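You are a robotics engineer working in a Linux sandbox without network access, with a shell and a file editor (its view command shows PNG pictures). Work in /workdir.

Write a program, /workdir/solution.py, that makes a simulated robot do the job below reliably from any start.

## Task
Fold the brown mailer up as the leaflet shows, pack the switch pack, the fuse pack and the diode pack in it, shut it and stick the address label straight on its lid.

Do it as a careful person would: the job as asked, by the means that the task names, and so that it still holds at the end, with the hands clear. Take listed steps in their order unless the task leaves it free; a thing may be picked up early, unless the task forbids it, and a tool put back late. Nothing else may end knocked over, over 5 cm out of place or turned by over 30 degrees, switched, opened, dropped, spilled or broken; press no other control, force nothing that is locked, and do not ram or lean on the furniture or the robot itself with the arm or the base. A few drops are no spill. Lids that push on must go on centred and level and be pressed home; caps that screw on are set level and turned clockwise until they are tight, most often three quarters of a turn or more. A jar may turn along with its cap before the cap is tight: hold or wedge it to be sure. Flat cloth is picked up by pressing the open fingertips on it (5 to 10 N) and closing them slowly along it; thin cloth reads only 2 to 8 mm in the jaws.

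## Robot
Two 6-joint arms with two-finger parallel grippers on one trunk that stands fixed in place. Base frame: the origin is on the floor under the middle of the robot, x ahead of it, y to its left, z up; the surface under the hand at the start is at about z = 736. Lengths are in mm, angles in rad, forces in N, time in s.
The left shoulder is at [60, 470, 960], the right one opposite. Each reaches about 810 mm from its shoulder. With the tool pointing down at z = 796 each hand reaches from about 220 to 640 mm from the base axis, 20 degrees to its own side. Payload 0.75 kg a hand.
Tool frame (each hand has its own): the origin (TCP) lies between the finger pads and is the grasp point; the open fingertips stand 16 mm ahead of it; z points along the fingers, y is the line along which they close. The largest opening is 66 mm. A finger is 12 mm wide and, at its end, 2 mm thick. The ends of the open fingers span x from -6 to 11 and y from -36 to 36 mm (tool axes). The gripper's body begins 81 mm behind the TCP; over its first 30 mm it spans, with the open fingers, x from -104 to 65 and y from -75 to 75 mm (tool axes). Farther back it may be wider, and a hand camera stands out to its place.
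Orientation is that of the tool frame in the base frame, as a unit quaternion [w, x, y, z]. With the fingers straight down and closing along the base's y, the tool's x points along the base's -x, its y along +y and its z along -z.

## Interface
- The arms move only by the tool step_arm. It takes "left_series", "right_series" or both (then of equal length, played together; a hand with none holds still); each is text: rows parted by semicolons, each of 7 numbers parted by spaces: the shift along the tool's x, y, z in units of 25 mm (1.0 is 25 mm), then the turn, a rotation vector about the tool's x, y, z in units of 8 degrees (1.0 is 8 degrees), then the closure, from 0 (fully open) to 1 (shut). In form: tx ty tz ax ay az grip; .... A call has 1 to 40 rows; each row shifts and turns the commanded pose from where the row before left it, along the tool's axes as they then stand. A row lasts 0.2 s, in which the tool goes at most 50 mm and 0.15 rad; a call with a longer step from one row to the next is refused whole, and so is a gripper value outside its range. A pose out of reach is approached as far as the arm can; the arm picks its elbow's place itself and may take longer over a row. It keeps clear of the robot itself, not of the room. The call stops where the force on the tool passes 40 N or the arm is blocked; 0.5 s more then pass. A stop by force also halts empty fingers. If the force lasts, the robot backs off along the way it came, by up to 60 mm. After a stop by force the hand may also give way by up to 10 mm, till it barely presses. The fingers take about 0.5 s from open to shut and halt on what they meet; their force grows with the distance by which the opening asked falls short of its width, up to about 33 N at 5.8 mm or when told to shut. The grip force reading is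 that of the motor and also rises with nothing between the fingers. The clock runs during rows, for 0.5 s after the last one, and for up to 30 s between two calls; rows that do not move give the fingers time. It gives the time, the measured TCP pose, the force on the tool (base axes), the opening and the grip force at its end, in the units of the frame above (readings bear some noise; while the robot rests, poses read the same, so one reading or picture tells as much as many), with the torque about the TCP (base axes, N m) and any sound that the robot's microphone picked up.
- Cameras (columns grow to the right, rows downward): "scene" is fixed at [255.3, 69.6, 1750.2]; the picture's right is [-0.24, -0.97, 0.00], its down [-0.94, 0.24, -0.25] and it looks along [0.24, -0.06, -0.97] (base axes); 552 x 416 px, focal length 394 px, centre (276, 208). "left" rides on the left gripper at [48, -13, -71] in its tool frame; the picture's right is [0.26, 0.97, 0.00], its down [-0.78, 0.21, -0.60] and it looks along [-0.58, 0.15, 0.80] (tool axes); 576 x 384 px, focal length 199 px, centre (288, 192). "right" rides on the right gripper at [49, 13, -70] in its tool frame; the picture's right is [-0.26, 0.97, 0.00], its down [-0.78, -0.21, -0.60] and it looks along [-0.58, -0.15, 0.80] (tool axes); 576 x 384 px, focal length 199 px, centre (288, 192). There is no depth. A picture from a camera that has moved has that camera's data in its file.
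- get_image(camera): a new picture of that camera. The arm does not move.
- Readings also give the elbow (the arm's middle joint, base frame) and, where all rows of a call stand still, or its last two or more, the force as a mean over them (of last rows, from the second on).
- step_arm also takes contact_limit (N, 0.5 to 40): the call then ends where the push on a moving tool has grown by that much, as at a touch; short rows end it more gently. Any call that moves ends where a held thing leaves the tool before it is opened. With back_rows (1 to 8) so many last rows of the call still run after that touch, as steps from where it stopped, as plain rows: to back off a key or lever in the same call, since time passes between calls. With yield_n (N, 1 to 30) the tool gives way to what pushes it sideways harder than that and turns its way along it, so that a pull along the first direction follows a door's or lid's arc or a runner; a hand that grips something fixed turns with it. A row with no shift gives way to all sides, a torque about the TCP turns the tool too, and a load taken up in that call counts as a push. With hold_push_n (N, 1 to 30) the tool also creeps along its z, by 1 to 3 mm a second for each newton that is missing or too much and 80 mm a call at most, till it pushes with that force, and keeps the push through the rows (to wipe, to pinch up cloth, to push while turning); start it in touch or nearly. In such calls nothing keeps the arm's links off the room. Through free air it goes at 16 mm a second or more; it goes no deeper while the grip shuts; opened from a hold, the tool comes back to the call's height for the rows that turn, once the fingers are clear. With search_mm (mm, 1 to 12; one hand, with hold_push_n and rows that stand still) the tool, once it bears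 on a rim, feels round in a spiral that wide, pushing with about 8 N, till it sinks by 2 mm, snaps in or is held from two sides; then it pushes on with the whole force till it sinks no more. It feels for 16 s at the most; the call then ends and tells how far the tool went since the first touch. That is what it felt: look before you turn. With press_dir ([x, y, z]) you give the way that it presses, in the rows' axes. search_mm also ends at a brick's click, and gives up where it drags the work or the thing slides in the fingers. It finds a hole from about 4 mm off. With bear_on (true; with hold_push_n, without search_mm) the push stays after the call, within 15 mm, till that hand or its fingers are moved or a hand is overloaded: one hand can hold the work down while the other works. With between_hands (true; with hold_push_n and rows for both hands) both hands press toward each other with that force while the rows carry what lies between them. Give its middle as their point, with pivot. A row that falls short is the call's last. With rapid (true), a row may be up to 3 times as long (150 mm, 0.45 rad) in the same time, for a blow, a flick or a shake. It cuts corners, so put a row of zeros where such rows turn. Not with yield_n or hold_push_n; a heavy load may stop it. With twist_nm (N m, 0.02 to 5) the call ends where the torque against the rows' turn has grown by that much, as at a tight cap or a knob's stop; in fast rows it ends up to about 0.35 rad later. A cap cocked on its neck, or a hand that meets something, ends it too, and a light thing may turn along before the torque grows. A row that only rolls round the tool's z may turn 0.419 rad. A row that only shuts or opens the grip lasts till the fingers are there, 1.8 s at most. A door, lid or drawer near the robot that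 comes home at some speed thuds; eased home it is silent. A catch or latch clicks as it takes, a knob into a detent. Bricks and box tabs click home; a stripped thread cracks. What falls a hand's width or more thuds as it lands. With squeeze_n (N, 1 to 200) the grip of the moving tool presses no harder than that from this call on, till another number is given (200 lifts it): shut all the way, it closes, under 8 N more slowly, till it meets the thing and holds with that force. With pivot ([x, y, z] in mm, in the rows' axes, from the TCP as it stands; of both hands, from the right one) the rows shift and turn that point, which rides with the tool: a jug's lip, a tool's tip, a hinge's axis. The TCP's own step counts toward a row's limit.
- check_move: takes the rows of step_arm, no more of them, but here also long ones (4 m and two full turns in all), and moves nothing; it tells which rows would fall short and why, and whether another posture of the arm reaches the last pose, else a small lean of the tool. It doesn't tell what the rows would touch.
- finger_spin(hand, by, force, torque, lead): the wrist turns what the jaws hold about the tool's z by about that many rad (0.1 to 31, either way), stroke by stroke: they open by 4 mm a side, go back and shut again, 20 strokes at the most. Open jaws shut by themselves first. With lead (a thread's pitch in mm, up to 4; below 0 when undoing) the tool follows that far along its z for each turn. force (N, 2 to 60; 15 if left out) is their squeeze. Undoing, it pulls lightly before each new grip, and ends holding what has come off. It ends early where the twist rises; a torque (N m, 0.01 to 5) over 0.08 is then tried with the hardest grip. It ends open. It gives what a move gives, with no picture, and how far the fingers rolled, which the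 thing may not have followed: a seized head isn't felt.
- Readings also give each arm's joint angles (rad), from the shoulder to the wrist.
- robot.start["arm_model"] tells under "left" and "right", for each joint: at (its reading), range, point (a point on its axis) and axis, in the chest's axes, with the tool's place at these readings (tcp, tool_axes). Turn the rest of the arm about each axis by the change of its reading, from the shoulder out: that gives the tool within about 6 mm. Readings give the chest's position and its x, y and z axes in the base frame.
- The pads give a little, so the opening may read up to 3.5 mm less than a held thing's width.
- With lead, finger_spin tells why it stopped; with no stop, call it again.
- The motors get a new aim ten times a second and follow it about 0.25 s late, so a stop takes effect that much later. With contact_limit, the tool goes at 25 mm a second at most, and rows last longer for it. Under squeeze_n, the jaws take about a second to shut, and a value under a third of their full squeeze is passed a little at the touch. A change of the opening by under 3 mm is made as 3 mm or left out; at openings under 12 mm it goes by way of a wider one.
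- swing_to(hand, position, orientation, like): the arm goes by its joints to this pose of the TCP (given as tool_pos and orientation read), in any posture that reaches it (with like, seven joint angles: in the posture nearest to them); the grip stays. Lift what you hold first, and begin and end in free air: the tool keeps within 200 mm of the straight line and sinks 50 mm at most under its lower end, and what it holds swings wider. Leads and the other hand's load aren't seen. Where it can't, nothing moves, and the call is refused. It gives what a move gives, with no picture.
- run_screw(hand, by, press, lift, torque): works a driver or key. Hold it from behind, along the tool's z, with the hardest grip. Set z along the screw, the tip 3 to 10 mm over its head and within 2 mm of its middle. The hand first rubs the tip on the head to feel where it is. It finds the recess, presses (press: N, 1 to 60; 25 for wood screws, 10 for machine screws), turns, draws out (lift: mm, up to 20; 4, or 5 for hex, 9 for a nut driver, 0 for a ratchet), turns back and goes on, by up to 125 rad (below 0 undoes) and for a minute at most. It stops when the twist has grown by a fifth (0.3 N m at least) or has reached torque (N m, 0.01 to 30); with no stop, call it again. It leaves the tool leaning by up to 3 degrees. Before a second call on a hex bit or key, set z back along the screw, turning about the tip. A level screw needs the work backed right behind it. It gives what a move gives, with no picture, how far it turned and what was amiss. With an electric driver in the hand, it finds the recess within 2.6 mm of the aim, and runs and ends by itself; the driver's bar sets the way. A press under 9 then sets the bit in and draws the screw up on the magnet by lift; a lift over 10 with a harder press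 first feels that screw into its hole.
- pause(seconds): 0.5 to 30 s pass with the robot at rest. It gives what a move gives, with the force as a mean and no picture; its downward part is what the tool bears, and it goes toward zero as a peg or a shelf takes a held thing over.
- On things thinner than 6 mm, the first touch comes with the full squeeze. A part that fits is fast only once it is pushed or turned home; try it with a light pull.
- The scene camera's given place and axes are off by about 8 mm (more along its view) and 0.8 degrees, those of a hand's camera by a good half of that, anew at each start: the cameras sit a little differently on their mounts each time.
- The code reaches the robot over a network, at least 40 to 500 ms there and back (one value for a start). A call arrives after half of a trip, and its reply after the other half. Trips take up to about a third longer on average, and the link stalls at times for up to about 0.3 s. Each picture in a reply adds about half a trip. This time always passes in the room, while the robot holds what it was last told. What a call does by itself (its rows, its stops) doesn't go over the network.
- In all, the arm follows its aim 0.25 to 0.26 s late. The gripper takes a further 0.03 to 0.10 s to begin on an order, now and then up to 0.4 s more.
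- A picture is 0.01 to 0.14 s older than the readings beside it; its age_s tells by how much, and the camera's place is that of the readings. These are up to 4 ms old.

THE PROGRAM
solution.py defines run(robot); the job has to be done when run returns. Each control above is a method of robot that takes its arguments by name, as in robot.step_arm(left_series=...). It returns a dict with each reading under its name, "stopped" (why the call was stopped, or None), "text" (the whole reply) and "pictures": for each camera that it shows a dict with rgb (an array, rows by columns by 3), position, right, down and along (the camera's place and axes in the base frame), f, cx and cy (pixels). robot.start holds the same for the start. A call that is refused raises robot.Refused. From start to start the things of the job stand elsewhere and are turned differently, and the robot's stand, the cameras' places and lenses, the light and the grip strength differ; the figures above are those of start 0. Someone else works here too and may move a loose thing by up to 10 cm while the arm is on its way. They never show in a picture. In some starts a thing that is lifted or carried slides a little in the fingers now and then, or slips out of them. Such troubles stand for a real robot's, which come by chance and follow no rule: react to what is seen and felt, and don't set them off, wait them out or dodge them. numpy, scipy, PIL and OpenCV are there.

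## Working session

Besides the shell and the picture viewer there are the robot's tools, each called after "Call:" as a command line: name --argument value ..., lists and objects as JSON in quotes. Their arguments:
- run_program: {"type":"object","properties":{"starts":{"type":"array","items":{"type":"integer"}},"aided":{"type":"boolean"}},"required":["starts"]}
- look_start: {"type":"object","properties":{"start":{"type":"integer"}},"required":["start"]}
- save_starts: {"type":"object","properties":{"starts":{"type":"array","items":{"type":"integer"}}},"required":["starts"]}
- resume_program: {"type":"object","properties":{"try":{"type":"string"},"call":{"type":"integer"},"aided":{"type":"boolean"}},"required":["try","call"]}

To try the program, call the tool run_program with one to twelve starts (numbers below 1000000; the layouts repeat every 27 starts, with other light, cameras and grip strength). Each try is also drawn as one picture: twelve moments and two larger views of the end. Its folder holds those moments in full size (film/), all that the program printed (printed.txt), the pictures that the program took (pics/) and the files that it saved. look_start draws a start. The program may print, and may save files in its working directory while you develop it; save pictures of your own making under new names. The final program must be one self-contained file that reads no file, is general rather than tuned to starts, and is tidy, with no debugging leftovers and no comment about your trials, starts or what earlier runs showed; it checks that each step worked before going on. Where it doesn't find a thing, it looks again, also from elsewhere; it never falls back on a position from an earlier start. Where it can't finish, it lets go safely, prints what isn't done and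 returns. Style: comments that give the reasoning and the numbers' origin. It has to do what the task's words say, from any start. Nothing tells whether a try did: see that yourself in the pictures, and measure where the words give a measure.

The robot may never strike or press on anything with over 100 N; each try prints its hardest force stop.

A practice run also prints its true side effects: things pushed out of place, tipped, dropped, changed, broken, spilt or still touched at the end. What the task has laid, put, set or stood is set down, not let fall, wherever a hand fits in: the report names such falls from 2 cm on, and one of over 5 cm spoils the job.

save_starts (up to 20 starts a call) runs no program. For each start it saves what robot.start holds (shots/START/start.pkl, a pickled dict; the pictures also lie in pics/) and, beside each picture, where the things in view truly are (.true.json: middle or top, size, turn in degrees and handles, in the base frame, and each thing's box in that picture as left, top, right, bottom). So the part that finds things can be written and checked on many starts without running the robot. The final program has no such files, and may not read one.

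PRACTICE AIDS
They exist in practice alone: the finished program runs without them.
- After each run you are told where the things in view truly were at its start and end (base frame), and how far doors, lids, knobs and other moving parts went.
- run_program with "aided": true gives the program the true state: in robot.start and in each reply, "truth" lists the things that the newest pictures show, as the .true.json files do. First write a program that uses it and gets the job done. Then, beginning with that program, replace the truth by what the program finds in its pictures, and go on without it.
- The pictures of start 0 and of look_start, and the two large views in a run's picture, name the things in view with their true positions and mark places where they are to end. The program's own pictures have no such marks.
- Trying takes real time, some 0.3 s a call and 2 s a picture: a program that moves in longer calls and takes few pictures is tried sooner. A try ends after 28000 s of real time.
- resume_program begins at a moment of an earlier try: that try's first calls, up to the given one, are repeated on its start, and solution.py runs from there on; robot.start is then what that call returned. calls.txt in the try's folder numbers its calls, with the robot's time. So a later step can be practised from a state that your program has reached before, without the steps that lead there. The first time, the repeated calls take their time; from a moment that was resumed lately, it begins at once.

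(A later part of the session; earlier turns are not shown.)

Call:
resume_program --try "169_start231" --call 706 --aided true

```text
start 231: the program crashed; ended at 1372 s after 1 calls; force stops 0; side effects: wp label is still touched; wp box lid is still touched; picture: runs/173_start231/film.png
truly, at the start (base frame, mm): brown mailer middle [352.0, -69.0, 742.0], turned -137.0 degrees; switch pack middle [224.0, 292.0, 748.0], turned -41.0 degrees; brown mailer inside top [355.0, -72.0, 743.0], turned -137.0 degrees; fuse pack middle [368.0, 356.0, 748.0], turned -66.0 degrees; diode pack middle [291.0, 167.0, 748.0], turned -125.0 degrees; address label middle [453.0, 163.0, 816.0], turned -67.0 degrees; brown mailer front wall middle [295.0, -9.0, 742.0], turned to 0.0 degrees (shut 90.0, open 0.0); brown mailer right front ear middle [221.0, -80.0, 742.0], turned to -0.0 degrees (shut 90.0, open 0.0); brown mailer right outer wall middle [268.0, -148.0, 742.0], turned to -0.0 degrees (shut 90.0, open 0.0); brown mailer left front ear middle [371.0, 60.0, 742.0], turned to -0.0 degrees (shut 90.0, open 0.0); brown mailer right wall top middle [243.0, -172.0, 742.0], turned to -0.0 degrees (shut 90.0, open 0.0); brown mailer back wall middle [409.0, -130.0, 742.0], turned to -0.0 degrees (shut 90.0, open 0.0); brown mailer left outer wall middle [436.0, 9.0, 742.0], turned to -0.0 degrees (shut 90.0, open 0.0); brown mailer right back ear middle [333.0, -199.0, 742.0], turned to 0.0 degrees (shut 90.0, open 0.0); brown mailer right inner wall middle [218.0, -196.0, 742.0], turned to -0.0 degrees (shut 90.0, open 0.0); label feeder middle [508.0, 187.0, 778.0], turned -67.0 degrees
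truly, at the end (base frame, mm): address label middle [288.0, -623.0, 997.0], turned -34.0 degrees; brown mailer lid middle [359.0, -184.0, 803.0], turned to 91.4 degrees (shut 90.0, open 0.0); brown mailer tuck flap middle [323.0, -150.0, 772.0], turned to 88.1 degrees (shut 90.0, open 0.0); brown mailer front wall middle [321.0, -148.0, 773.0], turned to 89.2 degrees (shut 90.0, open 0.0); brown mailer left wall top middle [414.0, -127.0, 805.0], turned to 90.1 degrees (shut 90.0, open 0.0); brown mailer right wall top middle [302.0, -241.0, 805.0], turned to 82.6 degrees (shut 90.0, open 0.0); brown mailer right inner wall middle [305.0, -239.0, 775.0], turned to 96.7 degrees (shut 90.0, open 0.0); brown mailer left outer wall middle [417.0, -124.0, 774.0], turned to 89.6 degrees (shut 90.0, open 0.0); thumb screw middle [416.0, -625.0, 799.0], turned -86.0 degrees; case cover middle [427.0, -584.0, 800.0], turned -86.0 degrees; thumb screw middle [406.0, -484.0, 799.0], turned -86.0 degrees; torch body middle [427.0, -584.0, 777.0], turned -86.0 degrees; grip clip middle [472.0, -545.0, 784.0], turned -86.0 degrees; scrap tray middle [302.0, -790.0, 753.0], turned -86.0 degrees; label feeder middle [508.0, 187.0, 778.0], turned -67.0 degrees; leaflet middle [725.0, 22.0, 873.0], turned -86.0 degrees
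truly, parts that move: brown mailer front wall turns from 90 (shut) to 0 (open) degrees: 0 at the start, 0 to 89.2 on the way, 89.2 at the end; brown mailer right front ear turns from 90 (shut) to 0 (open) degrees: -0 at the start, -0 to -0 on the way, -0 at the end; brown mailer right outer wall turns from 90 (shut) to 0 (open) degrees: -0 at the start, -0 to 89.6 on the way, 89.6 at the end; brown mailer left front ear turns from 90 (shut) to 0 (open) degrees: -0 at the start, -0 to -0 on the way, -0 at the end; brown mailer right wall top turns from 90 (shut) to 0 (open) degrees: -0 at the start, -0 to 82.6 on the way, 82.6 at the end; brown mailer back wall turns from 90 (shut) to 0 (open) degrees: -0 at the start, -0 to 91.2 on the way, 91.2 at the end; brown mailer left outer wall turns from 90 (shut) to 0 (open) degrees: -0 at the start, -0 to 89.6 on the way, 89.6 at the end; brown mailer right back ear turns from 90 (shut) to 0 (open) degrees: 0 at the start, 0 to 0 on the way, 0 at the end
Traceback (most recent call last):
  File "solution.py", line 7, in run
    show(robot.get_image(camera='scene'))
    ~~~~^^^^^^^^^^^^^^^^^^^^^^^^^^^^^^^^^
  File "solution.py", line 3, in show
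    print(k, r[k+'_tool_pos'], r[k+'_orientation'], r[k+'_joint angles'], r[k+'_wrist_force'], r[k+'_gripper_width'])
             ~^^^^^^^^^^^^^^^
KeyError: 'left_tool_pos'
```

Call:
resume_program --try "169_start231" --call 709 --aided true

```text
start 231: the program crashed; ended at 1375 s after 1 calls; force stops 0; side effects: wp label is still touched; wp box lid is still touched; picture: runs/174_start231/film.png
truly, at the start (base frame, mm): brown mailer middle [352.0, -69.0, 742.0], turned -137.0 degrees; switch pack middle [224.0, 292.0, 748.0], turned -41.0 degrees; brown mailer inside top [355.0, -72.0, 743.0], turned -137.0 degrees; fuse pack middle [368.0, 356.0, 748.0], turned -66.0 degrees; diode pack middle [291.0, 167.0, 748.0], turned -125.0 degrees; address label middle [453.0, 163.0, 816.0], turned -67.0 degrees; brown mailer front wall middle [295.0, -9.0, 742.0], turned to 0.0 degrees (shut 90.0, open 0.0); brown mailer right front ear middle [221.0, -80.0, 742.0], turned to -0.0 degrees (shut 90.0, open 0.0); brown mailer right outer wall middle [268.0, -148.0, 742.0], turned to -0.0 degrees (shut 90.0, open 0.0); brown mailer left front ear middle [371.0, 60.0, 742.0], turned to -0.0 degrees (shut 90.0, open 0.0); brown mailer right wall top middle [243.0, -172.0, 742.0], turned to -0.0 degrees (shut 90.0, open 0.0); brown mailer back wall middle [409.0, -130.0, 742.0], turned to -0.0 degrees (shut 90.0, open 0.0); brown mailer left outer wall middle [436.0, 9.0, 742.0], turned to -0.0 degrees (shut 90.0, open 0.0); brown mailer right back ear middle [333.0, -199.0, 742.0], turned to 0.0 degrees (shut 90.0, open 0.0); brown mailer right inner wall middle [218.0, -196.0, 742.0], turned to -0.0 degrees (shut 90.0, open 0.0); label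 feeder middle [508.0, 187.0, 778.0], turned -67.0 degrees
truly, at the end (base frame, mm): brown mailer inside top [377.0, -159.0, 772.0], turned -136.0 degrees; address label middle [288.0, -623.0, 997.0], turned -34.0 degrees; brown mailer lid middle [357.0, -170.0, 840.0], turned to 77.6 degrees (shut 90.0, open 0.0); brown mailer tuck flap middle [327.0, -131.0, 820.0], turned to 99.8 degrees (shut 90.0, open 0.0); brown mailer front wall middle [331.0, -124.0, 797.0], turned to 89.2 degrees (shut 90.0, open 0.0); brown mailer left lid wing middle [408.0, -115.0, 840.0], turned to 91.0 degrees (shut 90.0, open 0.0); brown mailer left wall top middle [413.0, -114.0, 855.0], turned to 90.1 degrees (shut 90.0, open 0.0); brown mailer right wall top middle [304.0, -220.0, 806.0], turned to 82.6 degrees (shut 90.0, open 0.0); brown mailer left outer wall middle [423.0, -106.0, 826.0], turned to 89.6 degrees (shut 90.0, open 0.0); thumb screw middle [416.0, -625.0, 799.0], turned -86.0 degrees; case cover middle [427.0, -584.0, 800.0], turned -86.0 degrees; thumb screw middle [406.0, -484.0, 799.0], turned -86.0 degrees; torch body middle [427.0, -584.0, 777.0], turned -86.0 degrees; grip clip middle [472.0, -545.0, 784.0], turned -86.0 degrees; scrap tray middle [302.0, -790.0, 753.0], turned -86.0 degrees; dead battery middle [502.0, -782.0, 755.0], turned -80.0 degrees
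truly, parts that move: brown mailer front wall turns from 90 (shut) to 0 (open) degrees: 0 at the start, 0 to 89.2 on the way, 89.2 at the end; brown mailer right front ear turns from 90 (shut) to 0 (open) degrees: -0 at the start, -0 to -0 on the way, -0 at the end; brown mailer right outer wall turns from 90 (shut) to 0 (open) degrees: -0 at the start, -0 to -0 on the way, -0 at the end; brown mailer left front ear turns from 90 (shut) to 0 (open) degrees: -0 at the start, -0 to -0 on the way, -0 at the end; brown mailer right wall top turns from 90 (shut) to 0 (open) degrees: -0 at the start, -0 to 82.6 on the way, 82.6 at the end; brown mailer back wall turns from 90 (shut) to 0 (open) degrees: -0 at the start, -0 to -0 on the way, -0 at the end; brown mailer left outer wall turns from 90 (shut) to 0 (open) degrees: -0 at the start, -0 to 89.6 on the way, 89.6 at the end; brown mailer right back ear turns from 90 (shut) to 0 (open) degrees: 0 at the start, 0 to 0 on the way, 0 at the end
Traceback (most recent call last):
  File "solution.py", line 7, in run
    show(robot.get_image(camera='scene'))
    ~~~~^^^^^^^^^^^^^^^^^^^^^^^^^^^^^^^^^
  File "solution.py", line 3, in show
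    print(k, r[k+'_tool_pos'], r[k+'_orientation'], r[k+'_joint angles'], r[k+'_wrist_force'], r[k+'_gripper_width'])
             ~^^^^^^^^^^^^^^^
KeyError: 'left_tool_pos'
```

```bash
cd /workdir && python3 build.py final && cmp solution.py /tmp/final_163.py && echo same && ls src dev && wc -l src/* && cat src/80_fetching.py
```

```text
same
dev:
__pycache__
aid.py
base.py
cal1.pkl
cal1.py
cal2.py
cal3.py
cal4.pkl
cal4.py
cal5.py
col.py
ed.py
feas.py
fits.py
half.npy
hooks.py
lab.py
lab2.py
lab3.py
lab4.py
lab5.py
lg.py
lookerr.py
looks.py
lp.py
mkrooms.py
mock.py
mot.py
moved.py
opts.py
pk.py
pk2.py
pk3.py
realrooms.py
rect0.py
rect1.py
replay.py
resume.txt
room1.py
rooms.py
rt.py
sheet.py
small.py
st.py
st2.py
st3.py
st4.py
st5.py
st6.py
t1.pkl
t1.py
t10.py
t11.py
t12.py
t13.py
t14.py
t15.py
t2.py
t3.py
t4.py
t5.py
t6.py
t7.py
t8.py
t9.py
t_feed.py
t_inbox.py
t_pick.py
t_pick2.py
t_pick3.py
t_pick4.py
t_reopen.py
tip1.py
tr.py
tr2.py
tr3.py
tr4.py
util.py
v1.py
v2.py
v3.py
v4.py
v5.py
views.py
ways.py
why.py
why2.py
why3.py
words.py
wrap.py
x_back.py
x_cal.py
x_calonly.py
x_creep.py
x_early.py
x_first.py
x_job.py
x_lab.py
x_lab2.py
x_label.py
x_lag.py
x_lid.py
x_lock.py
x_one.py
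x_pack.py
x_park.py
x_pry.py
x_rec.py
x_rock.py
x_scoop.py
x_see.py
x_settle.py
x_shut.py
x_side.py
x_slow.py
x_stress.py
x_t.py
x_tip.py

src:
00_head.py
10_geometry.py
20_mailer.py
30_kinematics.py
35_arms.py
40_vision.py
45_shape.py
50_room.py
55_strokes.py
58_planning.py
60_bench.py
65_handling.py
70_folding.py
75_packing.py
80_fetching.py
90_job.py
    24 src/00_head.py
    99 src/10_geometry.py
   181 src/20_mailer.py
    98 src/30_kinematics.py
   244 src/35_arms.py
   180 src/40_vision.py
   129 src/45_shape.py
   196 src/50_room.py
   373 src/55_strokes.py
   224 src/58_planning.py
   244 src/60_bench.py
   208 src/65_handling.py
   175 src/70_folding.py
   160 src/75_packing.py
   290 src/80_fetching.py
   154 src/90_job.py
  2979 total
# ---------------------------------------------------------------------------
# Fetching and packing
# ---------------------------------------------------------------------------

PACK_SQUEEZE = 12  # the packs are light cartons
# The arms can work together only with the mailer near this point.
# The flat blank reaches 270 mm from its bottom's middle.
WORK_CENTRE, WORK_RADIUS = (380, -130), 320


def remoteness(poses):
    return norm(poses[..., :2, 3] - WORK_CENTRE)


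class Packer(Handler):
    def anchor(self, name):
        return self.things[name] @ shift(-height_of(name) * Z)

    def errand(self, shape, name):
        """The delivery of a thing that has yet to be picked up.  That has its own cost, and needs room."""
        def toll(arm, ways, stations):
            stroke = taking(name, ways)
            return (way_costs(self.room, arm, stroke, anchor[None]) / 2
                    + blocking(shape, stations, swept_balls(arm, stroke, slice(None), anchor)))

        anchor = self.anchor(name)
        return delivery(shape, name, taking(name, pack_grips() if name in PACKS else label_grips()).ways, toll)

    def want(self, name):
        self.wanted = name
        self.room.put_packs(self.things, name)

    def fetch(self, name):
        """Slide the mailer to where it can take the thing, then pick that up with the grip that suits."""
        self.want(name)
        task = self.errand(self.shape, name)
        suitable, anyhow = taking(name, task.strokes[0].ways), taking(name, any_grips())
        if self.within_reach(name, suitable):
            arm, stroke, way, _ = self.arrange(task)[0]
            self.pick_up(name, Part(arm, taking(name, some(stroke.ways, [way])), 0, self.anchor(name)))
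            return
        for move, *how in ((self.carry_over, anyhow, suitable, 60, 360),
                           (self.draw_out, pressing(NOWHERE, [PACK_HEIGHT * Z], push=-9 * Z), anyhow, 50, 0)):
            if name in PACKS and (parts := self.new_place(name, *how)):
                needed = np.vstack([swept_balls(*part) for part in parts])[None]
                self.arrange(stow_pack(name, pack_grips(),
                                       lambda arm, ways, stations: blocking(self.shape, stations, needed)))
                return move(name, *parts)
        raise Setback(f'the {name} is out of reach')

    def within_reach(self, name, stroke):
        return any(np.isfinite(way_costs(self.room, arm, stroke, self.anchor(name)[None])).any()
                   for arm in self.rig.arms)

    def pick_up(self, name, part):
        """The thing is looked at again from close by."""
        arm, rig, first = part.arm, self.rig, self.keys(part)[0]
        self.deploy({arm: (arm.solve(first.tool), first.gap)})
        if name in PACKS:
            score, pose = spot_closely(rig.view(arm), name, ON_TABLE, part.anchor @ shift(PACK_HEIGHT * Z))
            if score < SURE:
                del self.things[name]
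                raise Setback(f'the {name} is not where it was')
            part, rig.squeeze = part._replace(anchor=pose @ shift(-PACK_HEIGHT * Z)), PACK_SQUEEZE
        keys = self.keys(part)
        self.reach_in(part)
        rig.move(self.path(part, keys[2:3]))
        rig.move(self.path(part, keys[3:4]))
        if not -5 < arm.reading('gripper_width') - width_of(name) < 4:
            self.let_go(arm)
            rig.move(Path(arm).wait(0.8, gap=keys[2].gap))
            raise Setback(f'the fingers have not closed squarely on the {name}')
        arm.load = Load(name, some(part.stroke.ways, [part.way]), width_of(name), part.anchor)
        del self.things[name]
        rig.move(self.path(part, keys[4:]))

    def new_place(self, name, stroke, then, spread, turning, nuisance=lambda spots: 0):
        """Find a place to which the stroke can bring a pack, turning it by up to that much, and
        at which the next stroke can take it.  Gives the parts for both places, or nothing."""
        old, room = self.anchor(name), self.room
        spots = old @ lying(*self.random.normal(0, spread, (2, 3000)), 0, self.random.uniform(0, turning, 3000))
        balls = moved_balls(spots, np.array([[0, 0, 0, 50.0]]))
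        if not turning:  # The pack is slid: nothing may lie between, and broadside on it would roll over.
            lengthwise = abs(unit(spots[:, :3, 3] - old[:3, 3]) @ old[:3, 0]) > cosd(38)
            spots, balls = spots[lengthwise], np.hstack([balls, (balls + np.r_[old[:3, 3], 10]) / 2])[lengthwise]
        bother = Stations.apart(spots, old) / 100 + nuisance(spots)
        free = (room.clearance(balls) > 0) & (room.from_edge[room.cells(balls[:, 0])] > 45) & (bother < np.inf)
        spots, bother = spots[free], bother[free]
        costs = np.array([way_costs(room, arm, stroke, old[None]) + way_costs(room, arm, stroke, spots)
                          + (least_costs(room, arm, then, spots) + bother)[:, None] for arm in self.rig.arms])
        if costs.min(initial=np.inf) == np.inf:
            return []
        arm, chosen, way = np.unravel_index(costs.argmin(), costs.shape)
        return [Part(self.rig.arms[arm], stroke, way, anchor) for anchor in (old, spots[chosen])]

    def make_room(self):
        """Move packs out of the mailer's way: at first by rule of thumb, later for a task that found no place."""
        self.put_back()
        for name in PACKS.keys() - self.things.keys() - self.delivered:
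            self.find(name)
        names = sorted(PACKS.keys() & self.things.keys(), key=lambda name: remoteness(self.things[name]))
        if self.cramped:
            self.clear_for(self.cramped, names)
        else:
            self.clear_middle(names)
        self.want(None)
        self.park()
        self.look()
        self.cleared = True

    def clear_middle(self, names):
        """Move these packs out of the space in which the blank is turned and folded, where that gains much."""
        for name in names:
            distance = remoteness(self.things[name])
            if distance < WORK_RADIUS:
                self.move_aside(name, 130, lambda to: (remoteness(to) > distance + 55) & (to[:, 1, 3] > WORK_CENTRE[1]))

    def clear_for(self, task, names):
        """Find the fewest of these packs without which the task has a place, and move them out of its way."""
        def beside_mailer(name, arm, ways, places):
            balls = swept_balls(arm, taking(name, ways), slice(None), places[:, None])
            return blocking(shape, self.mailer.pose[None], balls, 10)[0]

        def out_of_way(places):
            # A pack reaches 35 mm from its middle, and the planner wants as much room again.
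            packs = moved_balls(places, np.array([[0, 0, PACK_HEIGHT, 35.0]]))
            return (blocking(shape, track, packs, 35).sum(0) == 0) & (balls_apart(packs, hands) > 35)

        room, arms, shape = self.room, self.rig.arms, self.shape
        for chosen in (chosen for count in (1, 2, 3) for chosen in itertools.combinations(names, count)):
            room.put_packs({name: self.things[name] for name in names if name not in chosen})
            stations = Stations(room, arms, self.mailer)
            goal = stations.best_for([task], self.random, NEAR + 4)
            if goal is not None:
                track, (_, parts) = stations.track(goal), cast_task(room, arms, task, stations.poses[goal])
                hands = np.vstack([swept_balls(*part._replace(anchor=track[-1])) for part in parts])
                if all(self.move_aside(name, 250, out_of_way, partial(beside_mailer, name)) for name in chosen):
                    return

    def move_aside(self, name, spread, allowed, toll=None):
        """Carry a pack to an allowed place, a remote one by preference.  Tells whether there is one."""
        def nuisance(places):
            good = allowed(places) & (self.mailer.distance(places[:, :3, 3]) > 60)
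            return np.where(good, np.maximum(WORK_RADIUS + 60 - remoteness(places), 0) / 12, np.inf)

        self.want(name)
        parts = self.new_place(name, taking(name, any_grips(), toll), taking(name, pack_grips()), spread, 360, nuisance)
        if parts:
            self.put_aside[name] = parts[1].anchor[1, 3]
            self.carry_over(name, *parts)
        return bool(parts)

    def put_back(self):
        """Return what a hand holds to where it came from."""
        for arm in self.rig.arms:
            if arm.load:
                self.set_down(Part(arm, taking(arm.load.name, arm.load.grip), 0, arm.load.origin))

    def carry_over(self, name, start, end):
        self.pick_up(name, start)
        self.set_down(end)

    def draw_out(self, name, start, end):
        """Slide a pack that no grip reaches by a fingertip on its top."""
        arm = start.arm
        self.deploy({arm: (arm.solve(self.keys(start)[0].tool), 0)})
        self.take_hold(start)
        self.rig.move(self.path(end, [self.keys(end)[2]._replace(speed=30)]))
        self.things[name] = end.anchor @ shift(PACK_HEIGHT * Z)
        self.lift_off(arm)
        self.park()
        self.look()

    def set_down(self, part):
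        """The reverse of picking up."""
        arm, keys = part.arm, self.keys(part)[::-1]
        self.travel({arm: (arm.solve(keys[0].tool), arm.gap)})
        self.rig.move(self.path(part, keys[:4]).wait(0.6))
        self.things[arm.load.name] = part.anchor @ shift(height_of(arm.load.name) * Z)
        self.let_go(arm)
        self.rig.move(self.path(part, keys[4:]))

    def deliver(self, name):
        """Bring a pack into the box, from wherever it has got to."""
        for _ in range(3):  # it may first have to be drawn out and turned
            if name in self.things:
                self.fetch(name)
        for arm in self.rig.arms:
            if arm.load:
                self.perform(self.engage(stow_pack(name, arm.load.grip, only(arm))))
                self.let_go(arm)
        self.find(name)
        if name not in self.things:
            self.delivered.add(name)

    def views_of(self, targets):
        """Ever more pictures: from where the cameras are, then from above each target."""
        yield from map(self.rig.view, self.rig.arms)
        self.park()
        yield self.rig.view()
        for target, arm in itertools.product(targets, self.rig.arms):
            for posture in self.viewpoints(arm, target, (200, 320), 60, (60, 88))[:1]:
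                self.deploy({arm: (posture, OPEN)})
                yield self.rig.view(arm)

    def find(self, name):
        """Look for a pack at its place in the box, and else wherever it may lie about."""
        place = self.mailer.pose @ pack_place(name)
        around = [place[:3, 3] + offset for offset in (0, 160 * Y, 160 * X, -160 * Y, -160 * X)]
        for view in self.views_of(around):
            score, pose = spot_closely(view, name, ON_CARD, place)
            if score > SURE_IN_BOX:
                return pose
            score, pose = spot_loose(view, name, self.rig.table_z, min(self.put_aside.get(name, 0) / 2, 0))
            if score > SURE_ANYWHERE[name]:
                self.things[name] = pose
                return pose
        raise Setback(f'the {name} is not in sight')

    def centre_packs(self):
        """A pack that has been pushed near a side wall would stop the lid's wing there."""
        for name in PACKS:
            pose = inverse(self.mailer.pose) @ self.find(name)
            if name in self.things:
                return self.delivered.remove(name)
            excess = abs(apply(pose, rectangle_corners(PACKS[name]))[:, 0]).max() - WING_GAP
            if excess > 0:
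                self.perform(self.engage(nudge_pack(pose, excess + 6)))
                return self.look(*self.rig.arms)
        self.centred = True

    def lay_label(self):
        """The label may cling to a finger, so it counts as held until it is seen on the lid or on its feeder."""
        fetched = 'label' in self.things
        if fetched:
            self.fetch('label')
        (arm,) = (arm for arm in self.rig.arms if arm.load)
        worker, presser = self.arrange(stick_label(self.shape, arm.load.grip, only(arm)))
        # Hand and label hide much of the box, so this look only tells whether it was moved during the errand.
        known = self.mailer
        if not self.approach([worker]) and fetched:
            raise Setback('the mailer has moved')
        self.mailer, arm.foot = known, arm.usual_foot
        if self.gauge_label(worker):
            self.apply_label(worker, presser)
        self.park()
        self.look()
        view = self.rig.view()
        on_lid, pose = spot_closely(view, 'label', ON_CARD, self.mailer.frame['lid'] @ LABEL_PLACE)
        on_feeder, origin = spot_closely(view, 'label', ON_FEEDER, arm.load.origin @ shift(LABEL_HEIGHT * Z))
        if on_lid > SURE:
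            self.label = inverse(self.mailer.pose) @ pose
        elif on_feeder > SURE:
            self.things['label'] = origin
        else:
            raise Setback('the label is not on the lid')
        self.let_go(arm)

    def gauge_label(self, worker):
        """The label may have shifted in the fingers, so the grip is measured anew while it hovers over the lid.
        Tells whether it is there at all."""
        grip, view = worker.arm.load.grip, self.rig.view()
        meant = worker.arm.tool() @ turn(X, -LABEL_SLOPE * grip.finger[0], TIP) @ inverse(grip.axes[0])
        score, found = spot_closely(view, 'label', ON_CARD, meant, turns=40)
        if score > SURE:
            slip = inverse(fit_label(view, found)) @ meant
            worker.stroke.ways.axes[worker.way] = slip @ grip.axes[0]
            grip.axes[0] = lying(*slip[:2, 3], 0, yaw_of(slip)) @ grip.axes[0]  # for planning another try
        return score > SURE

    def apply_label(self, worker, presser):
        """In the end the fingers shut again, which takes hold of a label that has come along."""
        self.take_hold(worker)
        keys = self.keys(worker)
        self.rig.move(self.path(worker, keys[3:-3]))
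        self.travel({presser.arm: (presser.arm.solve(self.keys(presser)[0].tool), 0)})
        self.take_hold(presser)
        self.rig.move(self.path(worker, keys[-3:]).wait(0.6, gap=0))
        self.lift_off(presser.arm)

    def dab_label(self):
        """Press the label on, and see that it has stayed where it was laid."""
        self.perform(self.engage(press_label(self.shape, self.label)))
        self.park()
        self.look()
        score, pose = spot_closely(self.rig.view(), 'label', ON_CARD, self.mailer.pose @ self.label)
        if score < SURE:
            raise Setback('the label is no longer on the lid')
        self.label = inverse(self.mailer.pose) @ pose
        self.delivered.add('label')
```

```bash
cd /workdir && cat src/75_packing.py
```

```text
# ---------------------------------------------------------------------------
# The packs and the label
# ---------------------------------------------------------------------------
# A grip is the tool's pose in the frame of a thing, which lies in the middle
# of its top.  Grips take the place of the axes in a stroke's ways.

TRAY = Mailer().bent({name: 90 for name in NAMES if 'wall' in name or 'ear' in name})
NOWHERE = Mailer(shift(1e4 * X))  # for strokes that are not told in the mailer's frame
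# The packs go in side by side, in this order, and close together, as the lid's wings need the room at both ends.
# For each: the x at which it enters, the x at which it ends, and how far above the floor it is let go.
# No finger fits between two packs, so the tips stay just above the neighbour's top.
PACK_PLACES = {'switch pack': (-32, -32, 3), 'fuse pack': (14, -1, 8), 'diode pack': (41, 39, 8)}
WING_GAP = 66  # the lid's wings come down no nearer to the middle than this
# Where the leaflet has the label, on the outside of the lid.
LABEL_PLACE = turn(X, 180, (0, 82, 0)) @ shift(18 * X)
LABEL_SLOPE = 13  # of the hand that takes the label; any flatter, and it would meet the table


def grips(spots, azimuths, elevations, rolls):
    ways = all_ways(spots, azimuths, elevations, rolls)
    return ways._replace(axes=placed(ways.axes, TIP, ways.spot), finger=np.where(ways.axes[:, 2, 1] > 0, -1, 1))


def pack_grips():
    """Across the pack, leaning along it: in the box the hand has to lean away from the lid."""
    return grips([(x, 0, -7) for x in (-14, -7, 0, 7, 14)], (0, 180), (67, 71, 75, 79, 83), [0])


def any_grips():
    """Across the pack, leaning far along it or a little to its side."""
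    ways = grips([(0, 0, -10)], range(0, 360, 90), (55, 65, 75, 85), range(0, 360, 90))
    return some(ways, abs(ways.axes[:, 1, 1]) > 0.95)


def label_grips():
    """On the edge that overhangs the feeder."""
    ways = grips([(x, -14, 0) for x in (-26, 0, 26)], np.arange(-150, -29, 15), [LABEL_SLOPE], (90, 270))
    return some(ways, abs(ways.spot[:, 0] + 34 * ways.axes[:, 0, 2]) < 13)


def height_of(name):
    return PACK_HEIGHT if name in PACKS else LABEL_HEIGHT


def width_of(name):
    return PACKS[name][1] if name in PACKS else 0.0


def taking(name, ways, toll=None):
    """Pick a thing up.  This is told in a frame on the table under it.  The label is drawn off its feeder forward."""
    width, pose = width_of(name), shift(height_of(name) * Z)
    away = 10 * Z if name in PACKS else 14 * Z - 12 * Y

    def keys_for(shape, ways):
        around = Key(pose @ ways.axes, width + 22, shape, speed=30)
        held = around._replace(gap=max(width - 8, 0), wait=1.4)
        clear = held._replace(tool=shift(away) @ held.tool, wait=0.0)
        return [backed_off(around, 55, 5), backed_off(around, 18, 0), around, held, clear, backed_off(clear, 0, 40)]

    return Stroke(NOWHERE, ways._replace(cost=np.zeros(len(ways.cost))), keys_for, picking=True, toll=toll)


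def pack_place(name):
    return lying(PACK_PLACES[name][1], 4, CARD + PACK_HEIGHT, 90)


def either_way(ways):
    """Each grip twice: follow is by how much the thing is turned where it ends."""
    turns = np.repeat([0, 180], len(ways.cost))
    return some(ways, np.tile(np.arange(len(ways.cost)), 2))._replace(follow=turns, cost=np.zeros(len(turns)))


def stow_pack(name, ways, toll):
    """Lower a pack into the box and move it to its place, which pushes its neighbour along."""
    width, (entry, end, hover) = width_of(name), PACK_PLACES[name]
    walls = [f'{side} {part}' for side in SIDES for part in ('wall top', 'inner wall')]

    def keys_for(shape, ways):
        def key(x):
            # The fingers widen upward, so near a wall the hand has to lean away from it.
            lean = turn(Y, -1.5 * np.sign(x) * max(abs(x) + width / 2 - 50, 0))
            pose = shift([x, 4, CARD + PACK_HEIGHT + hover]) @ lean @ turn(Z, 90 + ways.follow)
            return Key(pose @ ways.axes, width - 8, shape, walls, 20)

        entered, down = key(entry), key(end)
        free = down._replace(gap=width + 6, wait=0.8)
        return [backed_off(entered, 45, 45 - hover), backed_off(entered, 0, 22 - hover), entered, down, free,
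                backed_off(free, 0, 20)._replace(speed=40), backed_off(free, 45, 45)._replace(gap=OPEN)]

    return Task([Stroke(TRAY, either_way(ways), keys_for, toll=toll)])


def nudge_pack(pose, by):
    """Slide a pack toward the middle of the box, by a fingertip on its trailing half: there it cannot roll it over."""
    inward = -np.sign(pose[0, 3]) * X

    def keys_for(shape, ways):
        on = Key(touching(ways.axes, 1, 0, ways.spot, -Z), 0, shape, speed=12, push=-7 * Z, wait=0.2)
        slid = on._replace(tool=shift(by * inward) @ on.tool, push=on.push + 3 * inward, wait=0.6)
        return [backed_off(on, 45, 45), backed_off(on, 0, 6), on, slid, backed_off(slid, 0, 8),
                backed_off(slid, 45, 45)]

    ways = all_ways([pose[:3, 3] - 8 * inward], ALL_ROUND[::2], (60, 70, 80), ALL_ROUND[::3])
    return Task([Stroke(TRAY, ways, keys_for), holding_top(TRAY, ())])


def stick_label(shape, ways, toll):
    """Lay the label on the lid, far edge first, so steeply that the lower finger clears the box.  The other
    hand presses the far half on.  Then the fingers that hold it let go and slide out."""
    def keys_for(shape, ways):
        held = ways.axes @ turn(X, LABEL_SLOPE * ways.finger, TIP)
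        # Held aslant, the label bends partly along the fingertips' edge, which turns it by a degree or so.
        place = shape.frame['lid'] @ LABEL_PLACE @ turn(Z, ways.follow - 1.5 * held[:, 0, 2])
        tip = apply(held, TIP) * LEVEL
        length = LABEL[1] / 2 - tip[:, 1:2]
        # The far edge is kept level: a label that lands on a corner twists as it is flattened.
        tilt = np.degrees(np.arcsin(sind(27) / np.maximum(held[:, 1, 2], 0.65)))
        # The hand swings down about that edge.  It gives some slack, as a pull would turn the label in the fingers.
        tips = [tip + (length * (1 - cosd(slope)) + slack) * Y + length * sind(slope) * Z
                for slope, slack in zip(np.linspace(tilt[:, None] + 3, np.degrees(5 / length), 4), (0, 1, 2, 2.5))]
        arc = [Key(place @ placed(turn(X, -tilt) @ held, TIP, point), 0, shape, NAMES, 12) for point in tips]
        free = arc[-1]._replace(tool=arc[-1].tool @ shift(-7 * np.outer(ways.finger, Y)), gap=14.0, wait=0.4)
        out = free._replace(tool=shift(-30 * unit(free.tool[:, :3, 2] * LEVEL)) @ free.tool, wait=0.0)
        return [backed_off(arc[0], 0, 32), backed_off(arc[0], 0, 12), *arc, free, out, backed_off(out, 50, 20)]

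    ways, place = either_way(ways), shape.frame['lid'] @ LABEL_PLACE
    # Upside down the label is as straight, but it is better if it reads like the print on the lid.
    # A hand that holds it far aslant does not get as low.
    ways = ways._replace(spot=apply(place @ turn(Z, ways.follow) @ ways.axes, TIP),
                         cost=ways.follow / 60 + 25 * ways.axes[:, 0, 2] ** 8)
    spots = apply(place, [(x, y, 0) for x in (-22, 0, 22) for y in (-14, 14)])
    return Task([Stroke(shape, ways, keys_for, toll=toll), pressing(shape, spots, push=-15 * Z)],
                lambda held, pressed: np.where(abs(held - pressed)[..., 1] > 18, 0, np.inf))


def press_label(shape, pose):
    """Dab the label down all over; rubbing would drag the box along."""
    spots = apply(pose, [(x, y, 0) for x in (0, 14, 28, -14, -28) for y in (0, 16, -16)])

    def keys_for(shape, ways):
        dabs = [Key(touching(ways.axes, 1, 0, spot, -Z), 0, shape, speed=25, push=-9 * Z, wait=0.4) for spot in spots]
        hops = [key for dab in dabs for key in (backed_off(dab, 0, 8), dab, backed_off(dab, 0, 8))]
        return [backed_off(dabs[0], 20, 25), *hops, backed_off(dabs[0], 60, 10)._replace(gap=OPEN)]

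    return Task([Stroke(shape, all_ways(spots[:1], ALL_ROUND[::2], (54, 68, 80), UPPER_ROLLS), keys_for)])


def delivery(shape, name, ways, toll):
    return stow_pack(name, ways, toll) if name in PACKS else stick_label(shape, ways, toll)


def only(chosen):
    """A toll that leaves a stroke to one arm."""
    return lambda arm, ways, stations: 0 if arm is chosen else np.inf


def blocking(shape, stations, balls, margin=20):
    """By station and set of balls: inf where the mailer is in their way, else 0."""
    balls = moved_balls(inverse(stations)[:, None], balls.reshape(-1, 4)).reshape(len(stations), *balls.shape)
    return np.where((shape.distance(balls[..., :3]) - balls[..., 3]).min(-1) > margin, 0, np.inf)
```

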